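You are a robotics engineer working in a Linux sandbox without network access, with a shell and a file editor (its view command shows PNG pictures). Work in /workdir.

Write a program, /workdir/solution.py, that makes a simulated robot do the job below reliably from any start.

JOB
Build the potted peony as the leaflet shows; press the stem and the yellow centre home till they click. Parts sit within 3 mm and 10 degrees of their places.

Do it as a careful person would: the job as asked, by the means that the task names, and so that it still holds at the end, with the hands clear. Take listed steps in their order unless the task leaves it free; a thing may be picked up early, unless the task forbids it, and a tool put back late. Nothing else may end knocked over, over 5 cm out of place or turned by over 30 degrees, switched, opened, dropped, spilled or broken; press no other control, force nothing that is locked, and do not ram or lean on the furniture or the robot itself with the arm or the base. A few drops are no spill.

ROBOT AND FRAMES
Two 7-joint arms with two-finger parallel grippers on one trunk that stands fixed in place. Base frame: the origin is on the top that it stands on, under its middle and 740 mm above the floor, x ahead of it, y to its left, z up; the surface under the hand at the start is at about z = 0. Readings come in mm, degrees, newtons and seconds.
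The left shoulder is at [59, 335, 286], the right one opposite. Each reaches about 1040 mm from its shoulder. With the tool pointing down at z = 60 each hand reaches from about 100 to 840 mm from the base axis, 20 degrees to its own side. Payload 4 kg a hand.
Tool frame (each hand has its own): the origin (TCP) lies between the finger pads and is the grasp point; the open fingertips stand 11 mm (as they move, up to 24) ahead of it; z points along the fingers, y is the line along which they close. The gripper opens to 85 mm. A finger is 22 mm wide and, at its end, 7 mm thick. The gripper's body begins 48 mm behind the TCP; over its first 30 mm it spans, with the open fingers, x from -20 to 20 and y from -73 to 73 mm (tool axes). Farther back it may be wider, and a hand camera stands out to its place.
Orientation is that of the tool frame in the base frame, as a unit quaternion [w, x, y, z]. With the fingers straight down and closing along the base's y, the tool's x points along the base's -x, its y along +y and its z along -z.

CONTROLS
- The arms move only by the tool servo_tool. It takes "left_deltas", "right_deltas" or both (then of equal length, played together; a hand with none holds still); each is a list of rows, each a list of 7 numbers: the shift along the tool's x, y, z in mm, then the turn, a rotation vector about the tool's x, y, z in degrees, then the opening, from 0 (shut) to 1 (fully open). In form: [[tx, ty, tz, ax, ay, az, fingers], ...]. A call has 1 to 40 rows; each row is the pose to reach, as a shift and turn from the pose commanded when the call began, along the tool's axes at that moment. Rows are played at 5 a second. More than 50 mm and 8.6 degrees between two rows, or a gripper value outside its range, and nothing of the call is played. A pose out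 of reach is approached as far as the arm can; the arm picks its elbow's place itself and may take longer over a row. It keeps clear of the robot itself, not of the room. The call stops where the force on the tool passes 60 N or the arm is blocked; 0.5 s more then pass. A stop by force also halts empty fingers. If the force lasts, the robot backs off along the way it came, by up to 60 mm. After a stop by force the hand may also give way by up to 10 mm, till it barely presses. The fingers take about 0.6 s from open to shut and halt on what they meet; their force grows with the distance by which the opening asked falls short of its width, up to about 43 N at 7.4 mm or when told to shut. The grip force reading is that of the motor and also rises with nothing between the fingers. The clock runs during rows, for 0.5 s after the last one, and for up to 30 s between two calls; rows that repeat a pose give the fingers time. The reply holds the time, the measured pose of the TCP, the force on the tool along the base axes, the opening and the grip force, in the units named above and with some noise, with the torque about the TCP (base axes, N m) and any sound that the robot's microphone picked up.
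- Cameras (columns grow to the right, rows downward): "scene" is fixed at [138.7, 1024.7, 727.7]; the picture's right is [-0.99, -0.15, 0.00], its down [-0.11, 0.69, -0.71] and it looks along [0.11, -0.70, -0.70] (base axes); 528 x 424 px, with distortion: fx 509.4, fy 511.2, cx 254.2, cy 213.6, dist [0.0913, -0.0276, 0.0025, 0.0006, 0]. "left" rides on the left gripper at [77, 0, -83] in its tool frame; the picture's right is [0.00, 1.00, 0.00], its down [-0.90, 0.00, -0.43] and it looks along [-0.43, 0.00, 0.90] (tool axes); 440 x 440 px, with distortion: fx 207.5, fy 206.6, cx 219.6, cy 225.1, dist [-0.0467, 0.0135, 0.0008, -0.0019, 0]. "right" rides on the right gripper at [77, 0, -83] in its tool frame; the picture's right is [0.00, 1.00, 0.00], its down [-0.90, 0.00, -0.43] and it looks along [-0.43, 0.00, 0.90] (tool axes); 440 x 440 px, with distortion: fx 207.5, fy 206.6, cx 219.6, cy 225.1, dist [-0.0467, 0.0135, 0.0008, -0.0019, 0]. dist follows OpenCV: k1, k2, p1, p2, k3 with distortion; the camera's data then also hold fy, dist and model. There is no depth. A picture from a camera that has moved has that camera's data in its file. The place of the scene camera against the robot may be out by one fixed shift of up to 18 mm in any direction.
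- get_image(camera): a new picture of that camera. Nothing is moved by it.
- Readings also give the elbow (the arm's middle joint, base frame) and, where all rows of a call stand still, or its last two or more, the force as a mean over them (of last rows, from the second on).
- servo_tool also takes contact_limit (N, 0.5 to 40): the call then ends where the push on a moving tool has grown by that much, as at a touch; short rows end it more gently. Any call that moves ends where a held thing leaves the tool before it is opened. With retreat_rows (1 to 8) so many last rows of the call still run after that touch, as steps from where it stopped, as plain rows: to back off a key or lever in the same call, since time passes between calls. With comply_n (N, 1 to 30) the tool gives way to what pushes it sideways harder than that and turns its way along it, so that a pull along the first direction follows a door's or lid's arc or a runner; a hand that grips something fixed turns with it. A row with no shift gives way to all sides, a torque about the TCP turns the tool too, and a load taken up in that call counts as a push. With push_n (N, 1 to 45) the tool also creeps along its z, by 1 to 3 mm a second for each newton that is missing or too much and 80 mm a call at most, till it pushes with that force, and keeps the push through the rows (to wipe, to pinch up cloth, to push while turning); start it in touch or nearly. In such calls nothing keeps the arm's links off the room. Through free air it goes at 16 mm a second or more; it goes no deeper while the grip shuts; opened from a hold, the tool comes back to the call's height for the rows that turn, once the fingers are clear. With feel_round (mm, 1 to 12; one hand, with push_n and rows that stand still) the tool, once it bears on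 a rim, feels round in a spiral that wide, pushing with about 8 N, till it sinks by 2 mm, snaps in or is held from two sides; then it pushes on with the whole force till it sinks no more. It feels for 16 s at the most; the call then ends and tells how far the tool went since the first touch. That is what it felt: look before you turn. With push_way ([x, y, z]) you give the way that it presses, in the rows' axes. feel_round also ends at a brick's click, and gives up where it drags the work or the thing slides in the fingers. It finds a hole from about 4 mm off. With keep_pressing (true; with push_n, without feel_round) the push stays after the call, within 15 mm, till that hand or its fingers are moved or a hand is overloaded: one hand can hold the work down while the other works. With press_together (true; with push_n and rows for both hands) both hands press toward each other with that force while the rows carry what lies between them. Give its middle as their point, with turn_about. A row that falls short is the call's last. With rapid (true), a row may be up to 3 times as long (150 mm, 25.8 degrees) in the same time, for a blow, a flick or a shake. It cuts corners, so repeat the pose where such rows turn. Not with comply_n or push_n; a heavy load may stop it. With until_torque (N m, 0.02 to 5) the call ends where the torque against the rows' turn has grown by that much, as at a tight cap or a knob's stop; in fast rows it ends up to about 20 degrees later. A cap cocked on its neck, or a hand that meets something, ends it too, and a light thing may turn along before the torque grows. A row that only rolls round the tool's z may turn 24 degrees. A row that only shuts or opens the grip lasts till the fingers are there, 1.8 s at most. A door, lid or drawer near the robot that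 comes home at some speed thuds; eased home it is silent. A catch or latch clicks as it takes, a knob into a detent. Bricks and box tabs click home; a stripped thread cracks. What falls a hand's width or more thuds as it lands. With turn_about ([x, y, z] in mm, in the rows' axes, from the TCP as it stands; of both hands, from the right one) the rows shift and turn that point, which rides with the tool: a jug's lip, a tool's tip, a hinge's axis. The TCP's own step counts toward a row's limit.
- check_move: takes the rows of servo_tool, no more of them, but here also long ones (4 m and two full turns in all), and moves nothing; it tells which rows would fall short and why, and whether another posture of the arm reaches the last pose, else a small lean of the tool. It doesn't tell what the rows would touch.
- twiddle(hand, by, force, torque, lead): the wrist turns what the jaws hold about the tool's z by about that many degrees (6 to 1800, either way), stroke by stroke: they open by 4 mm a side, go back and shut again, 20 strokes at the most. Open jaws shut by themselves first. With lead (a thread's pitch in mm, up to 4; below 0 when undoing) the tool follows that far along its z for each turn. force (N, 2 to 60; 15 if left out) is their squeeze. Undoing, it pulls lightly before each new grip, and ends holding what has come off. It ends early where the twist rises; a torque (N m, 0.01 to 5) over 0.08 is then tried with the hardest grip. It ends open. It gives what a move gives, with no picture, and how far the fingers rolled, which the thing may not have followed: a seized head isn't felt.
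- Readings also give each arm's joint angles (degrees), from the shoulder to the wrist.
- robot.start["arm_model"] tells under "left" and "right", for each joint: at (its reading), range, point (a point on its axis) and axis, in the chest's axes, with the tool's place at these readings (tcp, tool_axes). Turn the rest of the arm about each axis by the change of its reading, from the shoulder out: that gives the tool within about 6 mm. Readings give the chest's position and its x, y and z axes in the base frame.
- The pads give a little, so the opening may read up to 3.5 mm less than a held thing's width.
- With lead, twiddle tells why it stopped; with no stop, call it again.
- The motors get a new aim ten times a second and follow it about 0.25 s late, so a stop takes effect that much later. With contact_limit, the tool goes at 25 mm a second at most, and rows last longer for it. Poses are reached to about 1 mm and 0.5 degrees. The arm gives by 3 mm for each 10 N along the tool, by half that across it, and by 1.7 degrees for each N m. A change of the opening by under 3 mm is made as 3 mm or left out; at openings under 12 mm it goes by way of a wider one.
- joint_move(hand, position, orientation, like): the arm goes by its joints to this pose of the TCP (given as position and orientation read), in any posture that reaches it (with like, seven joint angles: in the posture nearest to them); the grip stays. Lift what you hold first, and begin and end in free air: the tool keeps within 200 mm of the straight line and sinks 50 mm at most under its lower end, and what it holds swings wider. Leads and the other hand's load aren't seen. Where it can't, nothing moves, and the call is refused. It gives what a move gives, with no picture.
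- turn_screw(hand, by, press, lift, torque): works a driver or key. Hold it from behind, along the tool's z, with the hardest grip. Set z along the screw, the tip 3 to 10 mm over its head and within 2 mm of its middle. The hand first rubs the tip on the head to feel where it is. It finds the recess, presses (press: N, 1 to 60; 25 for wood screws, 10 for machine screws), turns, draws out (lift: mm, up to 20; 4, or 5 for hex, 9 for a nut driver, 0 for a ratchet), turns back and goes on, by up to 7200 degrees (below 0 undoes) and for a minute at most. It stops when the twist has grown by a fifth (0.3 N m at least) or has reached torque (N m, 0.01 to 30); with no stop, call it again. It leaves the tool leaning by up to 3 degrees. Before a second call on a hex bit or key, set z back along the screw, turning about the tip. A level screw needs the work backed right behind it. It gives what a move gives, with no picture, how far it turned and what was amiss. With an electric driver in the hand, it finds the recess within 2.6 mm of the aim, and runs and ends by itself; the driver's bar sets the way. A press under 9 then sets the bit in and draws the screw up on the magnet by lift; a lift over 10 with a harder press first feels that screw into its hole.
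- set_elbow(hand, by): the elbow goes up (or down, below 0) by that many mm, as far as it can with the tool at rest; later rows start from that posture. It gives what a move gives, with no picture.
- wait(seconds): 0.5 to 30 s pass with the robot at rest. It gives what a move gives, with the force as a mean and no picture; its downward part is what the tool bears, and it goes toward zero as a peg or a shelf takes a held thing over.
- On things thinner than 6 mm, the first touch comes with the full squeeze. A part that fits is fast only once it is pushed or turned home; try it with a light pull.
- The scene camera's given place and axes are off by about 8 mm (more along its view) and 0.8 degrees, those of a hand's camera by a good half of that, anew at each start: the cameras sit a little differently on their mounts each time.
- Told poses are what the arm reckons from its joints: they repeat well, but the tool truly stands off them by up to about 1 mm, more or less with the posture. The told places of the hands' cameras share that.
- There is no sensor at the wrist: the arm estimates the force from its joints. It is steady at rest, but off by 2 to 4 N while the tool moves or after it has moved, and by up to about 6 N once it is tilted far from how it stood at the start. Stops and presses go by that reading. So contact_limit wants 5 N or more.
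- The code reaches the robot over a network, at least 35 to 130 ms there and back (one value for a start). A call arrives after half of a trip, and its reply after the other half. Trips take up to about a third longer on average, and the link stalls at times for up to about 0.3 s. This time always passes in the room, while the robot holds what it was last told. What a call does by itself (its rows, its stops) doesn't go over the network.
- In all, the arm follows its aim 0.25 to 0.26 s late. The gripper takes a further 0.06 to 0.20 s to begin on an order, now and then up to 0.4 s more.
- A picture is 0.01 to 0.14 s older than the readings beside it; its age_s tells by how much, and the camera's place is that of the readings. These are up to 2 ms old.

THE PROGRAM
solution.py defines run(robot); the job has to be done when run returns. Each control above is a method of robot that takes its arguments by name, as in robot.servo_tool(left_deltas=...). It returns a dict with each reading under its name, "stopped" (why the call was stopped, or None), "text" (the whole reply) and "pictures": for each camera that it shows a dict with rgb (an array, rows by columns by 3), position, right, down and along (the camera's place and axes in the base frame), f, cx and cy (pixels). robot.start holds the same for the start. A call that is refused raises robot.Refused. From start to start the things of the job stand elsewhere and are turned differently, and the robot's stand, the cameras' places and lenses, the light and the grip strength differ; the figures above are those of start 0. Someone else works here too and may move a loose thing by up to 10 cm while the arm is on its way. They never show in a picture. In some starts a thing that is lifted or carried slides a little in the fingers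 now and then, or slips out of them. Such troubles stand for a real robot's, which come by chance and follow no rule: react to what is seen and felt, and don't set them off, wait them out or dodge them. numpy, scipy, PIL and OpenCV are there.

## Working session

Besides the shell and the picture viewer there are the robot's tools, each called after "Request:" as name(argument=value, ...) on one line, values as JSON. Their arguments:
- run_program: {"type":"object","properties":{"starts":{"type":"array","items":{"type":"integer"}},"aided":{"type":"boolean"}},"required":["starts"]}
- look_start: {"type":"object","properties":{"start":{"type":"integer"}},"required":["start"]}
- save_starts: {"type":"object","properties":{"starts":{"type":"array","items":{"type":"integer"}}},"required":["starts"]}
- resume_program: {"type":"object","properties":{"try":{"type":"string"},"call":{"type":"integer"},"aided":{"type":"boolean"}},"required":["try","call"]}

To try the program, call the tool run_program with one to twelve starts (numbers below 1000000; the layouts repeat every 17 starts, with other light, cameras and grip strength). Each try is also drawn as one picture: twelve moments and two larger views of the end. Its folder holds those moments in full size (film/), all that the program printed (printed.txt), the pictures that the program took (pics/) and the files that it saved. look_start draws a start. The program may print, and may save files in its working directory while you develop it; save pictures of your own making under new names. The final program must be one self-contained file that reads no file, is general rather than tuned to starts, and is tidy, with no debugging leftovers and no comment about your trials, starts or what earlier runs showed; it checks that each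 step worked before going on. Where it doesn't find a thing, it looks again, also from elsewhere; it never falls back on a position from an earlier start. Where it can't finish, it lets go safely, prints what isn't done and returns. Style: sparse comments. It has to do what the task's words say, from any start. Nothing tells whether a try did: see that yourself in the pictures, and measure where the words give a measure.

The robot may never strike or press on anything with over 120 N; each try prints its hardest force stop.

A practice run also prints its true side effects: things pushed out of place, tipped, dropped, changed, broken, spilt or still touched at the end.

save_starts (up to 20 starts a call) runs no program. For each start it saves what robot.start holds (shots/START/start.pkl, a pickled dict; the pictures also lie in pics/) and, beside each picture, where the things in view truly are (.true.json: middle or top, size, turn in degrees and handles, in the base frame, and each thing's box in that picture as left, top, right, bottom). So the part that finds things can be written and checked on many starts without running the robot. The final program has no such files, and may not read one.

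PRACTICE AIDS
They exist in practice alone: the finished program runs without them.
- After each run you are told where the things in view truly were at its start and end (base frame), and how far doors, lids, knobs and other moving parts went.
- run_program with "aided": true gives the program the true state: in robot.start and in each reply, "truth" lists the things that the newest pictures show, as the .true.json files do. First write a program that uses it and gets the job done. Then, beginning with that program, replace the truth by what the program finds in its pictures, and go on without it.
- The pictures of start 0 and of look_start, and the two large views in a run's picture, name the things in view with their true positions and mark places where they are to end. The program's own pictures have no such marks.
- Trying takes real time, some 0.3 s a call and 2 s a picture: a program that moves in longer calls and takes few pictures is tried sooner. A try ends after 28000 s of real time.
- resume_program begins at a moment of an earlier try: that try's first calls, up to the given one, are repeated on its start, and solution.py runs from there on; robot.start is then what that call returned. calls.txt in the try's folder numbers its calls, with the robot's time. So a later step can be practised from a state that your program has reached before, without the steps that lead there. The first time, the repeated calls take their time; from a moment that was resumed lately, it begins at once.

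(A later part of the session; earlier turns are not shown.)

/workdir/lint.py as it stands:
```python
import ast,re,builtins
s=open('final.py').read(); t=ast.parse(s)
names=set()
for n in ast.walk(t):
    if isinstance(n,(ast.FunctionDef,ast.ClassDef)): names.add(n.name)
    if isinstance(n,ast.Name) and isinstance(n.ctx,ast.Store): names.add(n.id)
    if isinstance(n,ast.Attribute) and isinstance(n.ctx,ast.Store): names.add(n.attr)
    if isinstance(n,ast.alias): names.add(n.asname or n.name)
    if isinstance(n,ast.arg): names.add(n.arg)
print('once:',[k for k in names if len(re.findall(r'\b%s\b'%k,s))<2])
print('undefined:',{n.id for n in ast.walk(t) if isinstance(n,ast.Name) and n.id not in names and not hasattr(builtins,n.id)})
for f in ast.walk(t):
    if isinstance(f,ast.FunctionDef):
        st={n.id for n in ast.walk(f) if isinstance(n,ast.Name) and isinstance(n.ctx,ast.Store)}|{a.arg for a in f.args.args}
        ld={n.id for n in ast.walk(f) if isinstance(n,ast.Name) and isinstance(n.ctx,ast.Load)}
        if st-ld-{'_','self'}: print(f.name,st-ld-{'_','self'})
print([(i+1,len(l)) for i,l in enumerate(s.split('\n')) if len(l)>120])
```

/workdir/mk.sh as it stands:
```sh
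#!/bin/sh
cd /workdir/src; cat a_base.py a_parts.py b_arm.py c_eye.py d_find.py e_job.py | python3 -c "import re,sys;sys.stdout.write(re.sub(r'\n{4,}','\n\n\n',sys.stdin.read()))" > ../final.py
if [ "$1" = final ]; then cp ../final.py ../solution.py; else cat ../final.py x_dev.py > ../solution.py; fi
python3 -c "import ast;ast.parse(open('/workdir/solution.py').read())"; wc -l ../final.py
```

Request:
resume_program(try="029_start208", call=323, aided=true)

```text
start 208: the program ran to its end; ended at 523 s after 90 calls; force stops 0; side effects: none; picture: runs/031_start208/film.png
truly, at the start (base frame, mm): mossy clay pot middle [340.0, 199.0, 41.0], turned -91.0 degrees; large leaf ring middle [441.0, 616.0, 11.0], turned -173.0 degrees; green stem sleeve middle [193.0, 484.0, 15.0], turned -36.0 degrees; small leaf ring middle [183.0, 56.0, 11.0], turned 73.0 degrees; green calyx middle [294.0, 493.0, 15.0], turned 81.0 degrees; large petal ring middle [526.0, 66.0, 13.0], turned 77.0 degrees; medium petal ring middle [280.0, 372.0, 14.0], turned 51.0 degrees; small petal ring middle [280.0, 612.0, 14.0], turned -50.0 degrees; tiny petal ring middle [162.0, 602.0, 12.0], turned 25.0 degrees; flower stem middle [498.0, 398.0, 104.0], turned -83.0 degrees; yellow flower centre middle [399.0, 403.0, 13.0], turned 3.0 degrees; drilled block middle [498.0, 398.0, 17.0], turned -83.0 degrees; red berry cluster middle [428.0, -97.0, 26.0], turned 58.0 degrees; teal succulent middle [350.0, -97.0, 25.0], turned -16.0 degrees; peony leaflet middle [644.0, 370.0, 133.0], turned -90.0 degrees; teal succulent middle [272.0, -97.0, 25.0], turned -90.0 degrees
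truly, at the end (base frame, mm): mossy clay pot middle [342.0, 200.0, 41.0], turned -91.0 degrees; large leaf ring middle [343.0, 200.0, 105.0], turned -173.0 degrees; green stem sleeve middle [343.0, 200.0, 131.0], turned -128.0 degrees; small leaf ring middle [342.0, 203.0, 157.0], turned 109.0 degrees; green calyx middle [343.0, 200.0, 183.0], turned 22.0 degrees; large petal ring middle [345.0, 200.0, 211.0], turned 20.0 degrees; medium petal ring middle [343.0, 200.0, 222.0], turned 20.0 degrees; small petal ring middle [343.0, 200.0, 232.0], turned -128.0 degrees; tiny petal ring middle [343.0, 199.0, 240.0], turned -63.0 degrees; yellow flower centre middle [342.0, 200.0, 253.0], turned 91.0 degrees; drilled board middle [350.0, -645.0, 9.0], turned -90.0 degrees; drilled block middle [498.0, 398.0, 17.0], turned -83.0 degrees; wreath ring middle [385.0, -391.0, 13.0], turned -90.0 degrees
The peony is built.
```

```bash
cd /workdir; cat runs/031_start208/log.txt | cut -c1-200
```

```text
428   set_elbow 103 [-36.  44. -94.  99.  43.  93.  -4.] -> [-11.  15. -34.  99.  13.  75.  33.] rise 99 shift 1.1 dt 2.8
441   examine yellow centre [370.  417.5] (array([370.9, 419.2]), 131, 145) pic 9 [([370.0, 419.0, 15.0], 145)]
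450   feel False short -0.5 z 34.7 grip_fallen
452   grip 0 21.7 [321.  17.  36. -66.  47.] [-67.  50. -10. 133. -70.  39.  -1.]
453   gripped at 47 to -60 op 21.7
463   set_elbow 45 [-64.  55. -41.  93.  14.  50. 102.] -> [-49.  48. -13.  94. -15.  50. 126.] rise 40 shift 0.3 dt 1.9
472   feel True short 6.1 z 21.7 set_down
473   grip 31 31.2 [ 461.   26.   22. -283.  -60.] [-65.  73. -23.  72. -23.  78. 139.]
476   set down [480. 510.]
488   examine yellow centre [480. 510.] (array([478.7, 526.2]), 2, 3) pic 12 [([478.0, 526.0, 13.0], 0)]
488   heading rel -96 room 62 clear 31
488   heading rel -96 room 48 clear 31
492   joint_move [-27.5  34.6   0.   99.9 -13.6  47.4 -72.8] [490.9 493.2 107. ]
492    -> [-26.7, 34.6, 1.5, 99.7, -14.9, 48.0, -71.4]
502   feel False short -0.2 z 35.7 pick
504 picked yellow centre [478.9 525.5] w 23.6 tilt 30 foot [11.1  0.  34.8] pic 15
504   heading rel -112 room 25 clear 162
510   follow 0.38 [0. 0. 0. 0. 0.]
510   stem [343.1 199.5] pic 17
514   follow 0.43 [0. 0. 0. 0. 0.]
518   !! [347.9, 204.7, 274.9] 23.6 stopped in row 5 (left hand): the force on the tool changed by as much as was asked; the commanded pose now li ['heard: snap']
518   feel True short 4.2 z 274.9 thread
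522   threaded True
522   mounted True
524 PRINT The peony is built.
```

Request:
resume_program(try="029_start208", call=497, aided=true)

```text
start 208: the program ran to its end; ended at 725 s after 95 calls; force stops 0; side effects: none; picture: runs/032_start208/film.png
truly, at the start (base frame, mm): mossy clay pot middle [340.0, 199.0, 41.0], turned -91.0 degrees; large leaf ring middle [441.0, 616.0, 11.0], turned -173.0 degrees; green stem sleeve middle [193.0, 484.0, 15.0], turned -36.0 degrees; small leaf ring middle [183.0, 56.0, 11.0], turned 73.0 degrees; green calyx middle [294.0, 493.0, 15.0], turned 81.0 degrees; large petal ring middle [526.0, 66.0, 13.0], turned 77.0 degrees; medium petal ring middle [280.0, 372.0, 14.0], turned 51.0 degrees; small petal ring middle [280.0, 612.0, 14.0], turned -50.0 degrees; tiny petal ring middle [162.0, 602.0, 12.0], turned 25.0 degrees; flower stem middle [498.0, 398.0, 104.0], turned -83.0 degrees; yellow flower centre middle [399.0, 403.0, 13.0], turned 3.0 degrees; drilled block middle [498.0, 398.0, 17.0], turned -83.0 degrees; red berry cluster middle [428.0, -97.0, 26.0], turned 58.0 degrees; teal succulent middle [350.0, -97.0, 25.0], turned -16.0 degrees; peony leaflet middle [644.0, 370.0, 133.0], turned -90.0 degrees; teal succulent middle [272.0, -97.0, 25.0], turned -90.0 degrees
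truly, at the end (base frame, mm): mossy clay pot middle [342.0, 200.0, 41.0], turned -91.0 degrees; large leaf ring middle [343.0, 200.0, 105.0], turned -173.0 degrees; green stem sleeve middle [343.0, 200.0, 131.0], turned -128.0 degrees; small leaf ring middle [342.0, 203.0, 157.0], turned 109.0 degrees; green calyx middle [343.0, 200.0, 183.0], turned 22.0 degrees; large petal ring middle [345.0, 200.0, 211.0], turned 21.0 degrees; medium petal ring middle [343.0, 200.0, 222.0], turned 20.0 degrees; small petal ring middle [343.0, 200.0, 232.0], turned -128.0 degrees; tiny petal ring middle [343.0, 199.0, 240.0], turned -63.0 degrees; yellow flower centre middle [342.0, 200.0, 253.0], turned -70.0 degrees; drilled board middle [350.0, -645.0, 9.0], turned -90.0 degrees; drilled block middle [498.0, 398.0, 17.0], turned -83.0 degrees; wreath ring middle [385.0, -391.0, 13.0], turned -90.0 degrees
The peony is built.
```

```bash
cd /workdir; cat runs/032_start208/log.txt | cut -c1-160; ./mk.sh final; python3 lint.py; cp solution.py /workdir/src_v2/solution_ctx_last.py; sed -n 1,420p solution.py
```

```text
630   set_elbow 85 [-48.  46. -66. 128.  67.  58.  23.] -> [-18.  28. -20. 129.  39.  31.  52.] rise 80 shift 0.2 dt 2.3
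641   examine yellow centre [370. 405.] (array([371.1, 404.5]), 25, 82) pic 9 [([371.0, 405.0, 12.0], 84)]
652   feel False short -0.4 z 29.9 grip_fallen
654   gripped at 33 to -49 op 23.2
660   set_elbow 114 [-89.  67. -60. 106.  22.  44.  91.] -> [-63.  48. -13. 107. -35.  50. 144.] rise 109 shift 0.1 dt 2.9
669   feel False short 1.1 z 25.8 set_down
670   grip 33 33.2 [ 405.   29.   25. -282.  -49.] [-64.  60. -14.  93. -28.  64. 148.]
673   set down [420. 510.]
683   set_elbow 49 [  2.  42.  55. 116. -57.  56. -39.] -> [-18.  34.  24. 115. -37.  40. -58.] rise 42 shift 0.1 dt 1.9
685   examine yellow centre [420. 510.] (array([419.5, 510.8]), 0, 0) pic 12 [([419.0, 511.0, 13.0], 0)]
685   heading rel -120 room 56 clear 71
685   heading rel -120 room 39 clear 44
696   feel False short -1.2 z 34.7 pick
698 picked yellow centre [419.6 511.1] w 23.6 tilt 30 foot [11.   0.  34.2] pic 15
698   heading rel -112 room 25 clear 161
703   follow 0.41 [0. 0. 0. 0. 0.]
703   stem [342.9 199.3] pic 17
706   follow 0.40 [0. 0. 0. 0. 0.]
710   feel True short 5.2 z 275.3 thread
714   threaded True
714   mounted True
714   heading rel -111 room 47 clear 158
720   feel True short 5.4 z 291.2 press_centre
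723   !! [343.2, 198.8, 289.7] 0.0  ['heard: snap']
723   press True 289.7 [-0.6  1.1 14.9]
725 PRINT The peony is built.
1501 ../final.py
once: []
undefined: {'trouble', 'refusal'}
[(527, 121), (733, 126), (808, 129), (886, 122), (923, 124), (1003, 124), (1100, 126), (1105, 125), (1167, 123), (1175, 130), (1341, 122), (1381, 121), (1434, 126), (1501, 124)]
"""Builds the potted peony with the left arm and its hand camera."""
from typing import NamedTuple

import cv2
import numpy as np
from scipy import ndimage
from scipy.optimize import least_squares, minimize
from scipy.spatial import cKDTree
from scipy.spatial.transform import Rotation

UP = np.array([0., 0., 1.])
CAMERA_AT = np.array([77., 0., -83.])
FOLDED = 262.   # the least distance from shoulder to wrist


def turn(axis, degrees):
    c, s = np.cos(np.radians(degrees)), np.sin(np.radians(degrees))
    if axis == 'z':
        return np.array([[c, -s, 0], [s, c, 0], [0, 0, 1]])
    return np.array([[c, 0, s], [0, 1, 0], [-s, 0, c]])


def tool(heading, tilt=0.):
    """Fingers down, their tips swung toward the heading by tilt; the camera trails."""
    return turn('z', heading) @ turn('y', 180 - tilt)


def tilt_of(R):
    return float(np.degrees(np.arctan2(-R[2, 0], -R[2, 2])))


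def level(heading):
    return turn('z', heading)[:, 0]


def bearing(v):
    return np.degrees(np.arctan2(v[1], v[0]))


def wrap(angle, middle=0.):
    return (angle - middle + 180) % 360 - 180 + middle


def at(xy, z):
    return np.array([xy[0], xy[1], z], float)


def apart(a, b):
    return float(np.hypot(a[0] - b[0], a[1] - b[1]))


def ramp(x, low, high):
    return np.clip((x - low) / (high - low), 0, 1)


def plane(middle, z, half, step):
    """A level grid of points; rows run along y, columns along x."""
    x, y = (np.arange(-round(h / step), round(h / step) + 1) * step for h in np.broadcast_to(half, 2))
    return np.stack(np.broadcast_arrays(middle[0] + x[None], middle[1] + y[:, None], float(z)), -1)


def radii(half, step):
    return np.hypot(*plane((0, 0), 0, half, step)[..., :2].transpose(2, 0, 1))


def circle(n):
    angles = np.arange(n) * 2 * np.pi / n
    return np.stack([np.cos(angles), np.sin(angles), 0 * angles], -1)


def finger_tip(opening):
    """How far the fingertips stand ahead of the TCP."""
    return float(np.interp(opening, [0, 17, 35, 55, 70, 85], [23.8, 23.5, 22.3, 19.5, 16., 11.]))


class Trouble(Exception):
    """A step did not work; it may be tried again."""


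class Unfinished(Exception):
    """The job can't go on."""


class Thing(NamedTuple):
    name: str
    colour: str
    rim: tuple          # radius at which the colour ends, and the height there
    size: tuple         # outer radius and height
    hub: float = 0.     # height of the hub's top
    redness: float = 0.
    grasp: tuple = ()   # tilt, height of the fingers' low corner, its distance from the axis, opening
    width: float = 17.  # between the fingers
    rests: tuple = ()   # for each way to lie: slant of the axis, where on the axis to grip, width there


POT = Thing('pot', 'moss', (49, 78), (56, 84), 82)
BLOCK = Thing('stem holder', 'wood', (34, 34), (43, 34))
STEM = Thing('stem', 'green', (4, 0), (98, 195), width=8, rests=((91, 172, 8),))
PARTS = [Thing('large leaf ring', 'green', (57, 7), (74, 22), 22, 0, (35, 11, 3, 26), 17, ((180, 0, 17),)),
         Thing('stem sleeve', 'green', (9.5, 20), (9, 30), 30, 0, (35, 12, 6, 28), 17, ((90, 21, 17),)),
         Thing('small leaf ring', 'green', (41, 6), (53, 22), 22, 0, (30, 11, 3, 26), 17, ((180, 0, 17),)),
         Thing('calyx', 'green', (22, 26), (27, 30), 30, 0, (30, 25.5, 1, 24), 17, ((64, 26, 50), (180, 6, 17))),
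         Thing('large petal ring', 'pink', (53, 21), (58, 26), 10, .26, (30, 4, 2, 22), 17, ((180, 22, 108),)),
         Thing('medium petal ring', 'pink', (47, 22), (50, 28), 10, .42, (30, 4, 2, 22), 17, ((180, 23, 95),)),
         Thing('small petal ring', 'pink', (38, 22), (40, 28), 10, .6, (30, 4, 2, 22), 17, ((180, 23, 76),)),
         Thing('tiny petal ring', 'pink', (28, 20), (29, 24), 10, .71, (30, 7, 4, 66), 53, ((180, 19, 53),)),
         Thing('yellow centre', 'yellow', (12, 16), (12, 27), 0, 0, (30, 11, 6, 33), 23.5,
               ((82, 20, 23), (145, 8, 20), (180, 7, 20)))]
CENTRE = PARTS[-1]
STEM_GRIP, STEM_HANG = 175., 169.   # height of the grip in the holder, and the length below it
COLLAR, TIP = 94., 249.5            # heights on the planted stem
TABLE_MIDDLE, TABLE_HALF = np.array([330., 260.]), np.array([340., 560.])
TABLE_GRID = plane(TABLE_MIDDLE, 10, TABLE_HALF + 80, 3)
ROBOT = [[60, 330, 55, 330], [60, -330, 55, 400], [-20, 0, 70, 400]]
SURVEYS = [[(365, 690, 420, -90), (365, 510, 420, -95), (365, 330, 420, -110), (365, 150, 420, -130),
            (365, -30, 420, -150), (260, -70, 420, -180)],
           [(470, -60, 410, -170), (290, 30, 410, -175), (480, 200, 410, -140), (300, 480, 410, -120),
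            (480, 560, 410, -100), (280, 700, 410, -60)]]


def solids(thing):
    """The thing as convex bodies: for each, the share that is filled and its points, with the foot as origin."""
    (rim, z), (radius, height) = thing.rim, thing.size
    if thing is STEM:
        bodies = [(1, [(4, h) for h in np.linspace(0, height, 6)]), (1, [(8, 28), (8, 40)])]
    elif thing is CENTRE:
        bodies = [(1, [(10, 0), (10, 16), (12, 21), (9, 25), (4, 26.5)])]
    elif thing.redness:
        bodies = [(.4, [(radius, z), (radius - 2, height)]), (1, [(9, 0), (.7 * rim, .4 * z), (rim - 2, z)])]
    else:
        bodies = [(.3, [(radius, z - 1), (radius, z + 1)]), (.7, [(.7 * radius, z - 2), (.7 * radius, z + 2)]),
                  (1, [(8.5, 0), (8.5, height)])][0 if radius > 10 else 2:]
    return [(share, np.vstack([r * circle(24) + h * UP for r, h in profile])) for share, profile in bodies]


def hand_spheres(opening):
    """The hand without its fingertips, as rows of x, y, z and radius in the tool frame."""
    half = opening / 2
    rows = [[0, 0, -100, 42], [0, 0, -140, 45], [0, 0, -190, 48], [0, 0, -250, 48], [0, 0, -310, 52],
            [83, 0, -95, 21], [58, 0, -112, 14], [-46, 0, -108, 24], [60, 28, -148, 22], [60, -28, -148, 22]]
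    for side in (-1, 1):
        rows += [[0, side * (half + 6), -5, 13], [0, side * (half * .8 + 22), -32, 18],
                 [0, side * (half * .3 + 42), -62, 20], [0, side * 18, -65, 22]]
    return np.array(rows, float)


class Arm:
    """Motion of one arm. Obstacles are upright cylinders: rows of x, y, radius and top."""

    def __init__(self, robot, hand):
        self.robot, self.hand, self.reply = robot, hand, robot.start
        model = robot.start['arm_model'][hand]
        points = np.array(model['point']) + robot.start['chest position']
        self.shoulder = np.array([points[0, 0], points[0, 1], points[1, 2]])
        tcp = np.array(model['tcp']) + robot.start['chest position']
        self.links = [np.linalg.norm(a - b) for a, b in
                      ((points[1], points[3]), (points[3], points[5]), (points[5], tcp))]
        self.limits = np.array(model['range'], float)
        self.asked = 85.
        self.heard = ''
        self.wall = np.inf

    def read(self, name):
        return np.array(self.reply[f'{self.hand}_{name}'], float)

    @property
    def p(self):
        return self.read('position')

    @property
    def R(self):
        return Rotation.from_quat(np.roll(self.read('orientation'), -1)).as_matrix()

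    @property
    def opening(self):
        return float(self.read('opening'))

    def note(self, reply):
        self.reply = reply
        self.heard += ' '.join(line for line in reply['text'].split('\n') if line.startswith('heard'))
        return reply['stopped']

    def rows(self, rows, **options):
        rows = [[*map(float, row), self.asked / 85] for row in rows]
        try:
            return self.note(self.robot.servo_tool(**{self.hand + '_deltas': rows}, **options))
        except self.robot.Refused as refusal:
            raise Trouble(refusal) from None

    def play(self, poses, **options):
        """Goes through poses given in the base frame; returns why it stopped, if it did."""
        while poses:
            p0, R0 = self.p, self.R
            rows = []
            for p, R in poses[:40]:
                swing = Rotation.from_matrix(R0.T @ R).as_rotvec(degrees=True)
                if rows and np.linalg.norm(swing) > 60:
                    break
                rows.append([*R0.T @ (p - p0), *swing])
            poses = poses[len(rows):]
            stopped = self.rows(rows, **options)
            if stopped:
                return stopped
            self.raise_elbow()
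            if poses and np.linalg.norm(poses[0][0] - self.p) > 70:
                return 'the arm falls short'
            poses[:1] = self.line(*poses[0], 46) if poses else []
        return None

    def go(self, poses):
        stopped = self.play(poses)
        if stopped:
            raise Trouble(stopped)

    def line(self, p, R, step):
        p0, R0 = self.p, self.R
        swing = Rotation.from_matrix(R0.T @ (R0 if R is None else R)).as_rotvec()
        n = int(np.ceil(max(1, np.linalg.norm(p - p0) / step, np.degrees(np.linalg.norm(swing)) / 8.2)))
        return [(p0 + (p - p0) * k / n, R0 @ Rotation.from_rotvec(swing * k / n).as_matrix()) for k in range(1, n + 1)]

    def move(self, p, R=None, step=35.):
        self.go(self.line(p, R, step))

    def feel(self, p, R=None, step=4., force=6.):
        """Moves until it touches something; returns whether it did."""
        stopped = self.play(self.line(p, R, step), contact_limit=force)
        if stopped and 'left the tool' in stopped:
            raise Trouble(stopped)
        return bool(stopped)

    def press(self, most):
        """Pushes straight down in small steps until a snap is heard or the force is reached."""
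        rest = self.read('wrist_force')[2]
        for _ in range(16):
            if 'snap' in self.heard or self.read('wrist_force')[2] - rest > most:
                break
            if self.rows([[*self.R.T @ (-1.8 * UP), 0, 0, 0]]):
                break
        return 'snap' in self.heard

    def settle(self, p, R, within=.3):
        for _ in range(4):
            off = np.degrees(Rotation.from_matrix(self.R.T @ R).magnitude())
            if np.linalg.norm(self.p - p) < within and off < .3:
                return
            self.move(p, R)
        if np.linalg.norm(self.p - p) > 3:
            raise Trouble('the arm falls short')

    def grip(self, opening):
        self.asked = float(np.clip(opening, 0, 85))
        self.rows([[0] * 6] * 2)

    def posture(self, p, R):
        """Joint angles with the elbow upright, and how many degrees they keep from their limits."""
        upper, fore, hand = self.links
        wrist = p - hand * R[:, 2] - self.shoulder
        span = np.linalg.norm(wrist)
        cosine = (span ** 2 - upper ** 2 - fore ** 2) / (2 * upper * fore)
        if abs(cosine) > 1:
            return None, -90.
        bend = np.arccos(cosine)
        lean = np.arccos(wrist[2] / span) - np.arctan2(fore * np.sin(bend), upper + fore * np.cos(bend))
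        M = (turn('z', bearing(wrist)) @ turn('y', np.degrees(lean + bend))).T @ R
        q = np.degrees([0, lean, 0, bend, np.arctan2(M[1, 2], M[0, 2]), np.arccos(np.clip(M[2, 2], -1, 1)),
                        np.arctan2(-M[2, 1], M[2, 0])])
        q[0] = -bearing(wrist)
        room = np.minimum(q - self.limits[:, 0], self.limits[:, 1] - q)
        room[3] = min(2.5 * (self.limits[3, 1] - q[3]), q[3] - 20)
        room[5] = min(room[5], 2 * q[5] - 10)
        room[[0, 4, 6]] -= 15
        return q, float(room.min())

    def polar(self, p, R):
        azimuth = bearing(p - self.shoulder)
        heading = bearing(R[:, 1]) - 90
        return np.array([apart(p, self.shoulder), azimuth, p[2], wrap(heading - azimuth, -180), tilt_of(R)])

    def pose(self, polar):
        radius, azimuth, z, heading, tilt = polar
        return at(self.shoulder + radius * level(azimuth), z), tool(azimuth + heading, tilt)

    def elbow(self, q):
        return self.shoulder + self.links[0] * turn('z', -q[0]) @ turn('y', q[1]) @ UP

    def raise_elbow(self):
        """Brings the elbow back up where the tool's turns have swung it low."""
        q, _ = self.posture(self.p, self.R)
        sag = 0 if q is None else self.elbow(q)[2] - self.read('elbow')[2]
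        if sag > 40:
            try:
                self.note(self.robot.set_elbow(hand=self.hand, by=sag))
            except self.robot.Refused:
                pass

    def body(self, p, R, opening):
        """Centres and radii of spheres round the hand and the forearm."""
        spheres = hand_spheres(opening)
        centres, radii = spheres[:, :3] @ R.T + p, spheres[:, 3]
        q, _ = self.posture(p, R)
        if q is None:
            return centres, radii
        wrist = p - self.links[2] * R[:, 2]
        return np.vstack([centres, wrist + np.outer([.2, .4, .6], self.elbow(q) - wrist)]), np.r_[radii, 44, 44, 44]

    def clearance(self, p, R, obstacles, opening):
        centres, radii = self.body(p, R, opening)
        gaps = np.hypot(centres[:, None, 0] - obstacles[:, 0], centres[:, None, 1] - obstacles[:, 1]) - obstacles[:, 2]
        over = centres[:, None, 2] - obstacles[:, 3]
        distance = np.where((gaps < 0) & (over < 0), np.maximum(gaps, over),
                            np.hypot(np.maximum(gaps, 0), np.maximum(over, 0)))
        off_trunk = np.maximum(centres[:, 0] - radii, centres[:, 1] - 250) + 20
        return float(min((distance - radii[:, None]).min(), self.wall - (centres[:, 0] + radii).max(), off_trunk.min()))

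    def off_wall(self, p, R):
        """The position, drawn back as far as the wall behind the table requires."""
        centres, radii = self.body(p, R, 85)
        return p - [max((centres[:, 0] + radii).max() - self.wall, 0), 0, 0]

    def freed(self, p, R, obstacles, load=()):
        """The nearest position that is off the wall and above the obstacles."""
        p = self.off_wall(p, R)
        return p + max(self.lift_needed(p, R, obstacles, load), 0) * UP

    def lift_needed(self, p, R, obstacles, load=(), margin=18.):
        """How much higher the pose has to be for the hand and its load to clear the obstacles."""
        centres, radii = self.body(p, R, self.asked or self.opening)
        tips = [[0, side * (self.opening / 2 + 4), finger_tip(self.opening) - 9, 14] for side in (-1, 1)]
        more = np.array(tips + list(load))
        centres, radii = np.vstack([centres, more[:, :3] @ R.T + p]), np.r_[radii, more[:, 3]]
        gaps = np.hypot(centres[:, None, 0] - obstacles[:, 0], centres[:, None, 1] - obstacles[:, 1]) - obstacles[:, 2]
        reach = radii[:, None] + margin
        need = obstacles[:, 3] + np.sqrt(np.maximum(reach ** 2 - np.maximum(gaps, 0) ** 2, 0)) - centres[:, None, 2]
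        lift = max(np.where(gaps < reach, need, -1e3).max(initial=0), (radii + margin - centres[:, 2]).max())
        wrist = p - self.links[2] * R[:, 2] - self.shoulder
        if np.linalg.norm(wrist + lift * UP) < FOLDED:
            return np.sqrt(FOLDED ** 2 - wrist[0] ** 2 - wrist[1] ** 2) - wrist[2]
        return lift

    def route(self, a, b, middle_tilt, obstacles, load):
        """Polar poses from a to b over the obstacles, and the least room that the joints have on the way."""
        stops = [a, b] if middle_tilt is None else [a, np.r_[a[:4], middle_tilt], np.r_[b[:4], middle_tilt], b]
        path = [a]
        for c, d in zip(stops, np.diff(stops, axis=0)):
            n = max(np.hypot(d[0], np.radians(d[1]) * max(a[0], b[0])) / 20, np.hypot(d[1] + d[3], d[4]) / 4)
            path += list(c + d * np.linspace(0, 1, max(int(n), 1) + 2)[1:, None])
        path = np.array(path)
        path[1:-1] = [self.polar(self.off_wall(p, R), R) for p, R in map(self.pose, path[1:-1])]
        floor = np.array([c[2] + self.lift_needed(*self.pose(c), obstacles, load) for c in path])
        floor[0], floor[-1] = a[2], b[2]
        floor = np.maximum(floor, min(a[2], b[2]))
        path[:, 2] = np.minimum(np.maximum.accumulate(floor), np.maximum.accumulate(floor[::-1])[::-1])
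        corners = [a]
        for c, e in zip(path, path[1:]):
            z = max(c[2], e[2])
            corners += [np.r_[c[:2], z, c[3:]], np.r_[e[:2], z, e[3:]]]
        return np.array(corners + [b]), min(self.posture(*self.pose(c))[1] for c in corners[2:-1])

    def travel(self, p, R, obstacles, load=(), step=40.):
        """Swings round the shoulder to a pose, rising over whatever is in the way."""
        a, b = self.polar(self.p, self.R), self.polar(p, R)
        routes = []
        for middle_tilt in (None, 15, 0, 30):
            routes.append(self.route(a, b, middle_tilt, obstacles, load))
            if routes[-1][1] > 4:
                break
        corners = max(routes, key=lambda route: route[1])[0]
        e = np.diff(corners, axis=0)
        lengths = np.maximum(np.sqrt(e[:, 0] ** 2 + (np.radians(e[:, 1]) * corners[1:, 0]) ** 2 + e[:, 2] ** 2) / step,
                             np.hypot(e[:, 1] + e[:, 3], e[:, 4]) / 7.5)
        run = np.r_[0, np.cumsum(lengths + 1e-9)]
        marks = np.linspace(0, run[-1], int(np.ceil(run[-1])) + 1)[1:]
        self.go([self.pose([np.interp(m, run, column) for column in corners.T]) for m in marks])

    def untwist(self, R=None):
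        """Takes the empty hand, in free air, back to the posture with the elbow upright if it has left that."""
        joints, (upright, _) = self.read('joint angles'), self.posture(self.p, self.R)
        R = self.R if R is None else R
        q, room = self.posture(self.p, R)
        if room > 0 and (upright is None or abs(joints[2]) > 20 or np.abs(joints - upright).max() > 60):
            try:
                self.note(self.robot.joint_move(hand=self.hand, position=self.p.tolist(), like=q.tolist(),
                                                orientation=np.roll(Rotation.from_matrix(R).as_quat(), 1).tolist()))
            except self.robot.Refused:
                pass


class Camera:
    """What holds for all pictures: the error of the camera's mount and the tint of the table."""

    def __init__(self):
        self.error = np.zeros(6)
        self.tint = np.zeros(2)
        self.sightings = []

    def balance(self, views):
        grid = plane((300, 250), 0, (200, 450), 10)
        self.tint = np.median(np.vstack([v.sample(v.chroma, grid)[v.sees(grid)] for v in views]), axis=0)

    def calibrate(self, sightings):
        """Fits the mount to spots of known height; each entry lists (view, spot) for one of them."""
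        self.sightings += [[(v.told, v.told_axes, v.axes @ (spot - v.origin), spot[2]) for v, spot in group]
                           for group in sightings if len(group) > 1]

        def misses(error):
            out, swing = [error / [4, 4, 5, .5, .5, .5]], Rotation.from_rotvec(error[3:], degrees=True).as_matrix()
            for group in self.sightings:
                origins = np.array([told + error[:3] @ axes for told, axes, _, _ in group])
                rays = np.array([local @ swing @ axes for _, axes, local, _ in group])
                rays *= (group[0][3] - origins[:, 2:]) / rays[:, 2:]
                spots, noise = origins + rays, .25 + np.linalg.norm(rays, axis=1) / 700
                out.append(((spots - np.average(spots, 0, noise ** -2))[:, :2] / noise[:, None]).ravel())
            return np.concatenate(out)

        self.error = least_squares(misses, self.error, loss='soft_l1', f_scale=1.5).x


def enclosed(mask, colour):
    """Those patches of the mask that border on the colour for a good part of their outline."""
    labels, count = ndimage.label(ndimage.binary_closing(mask) | mask)
```

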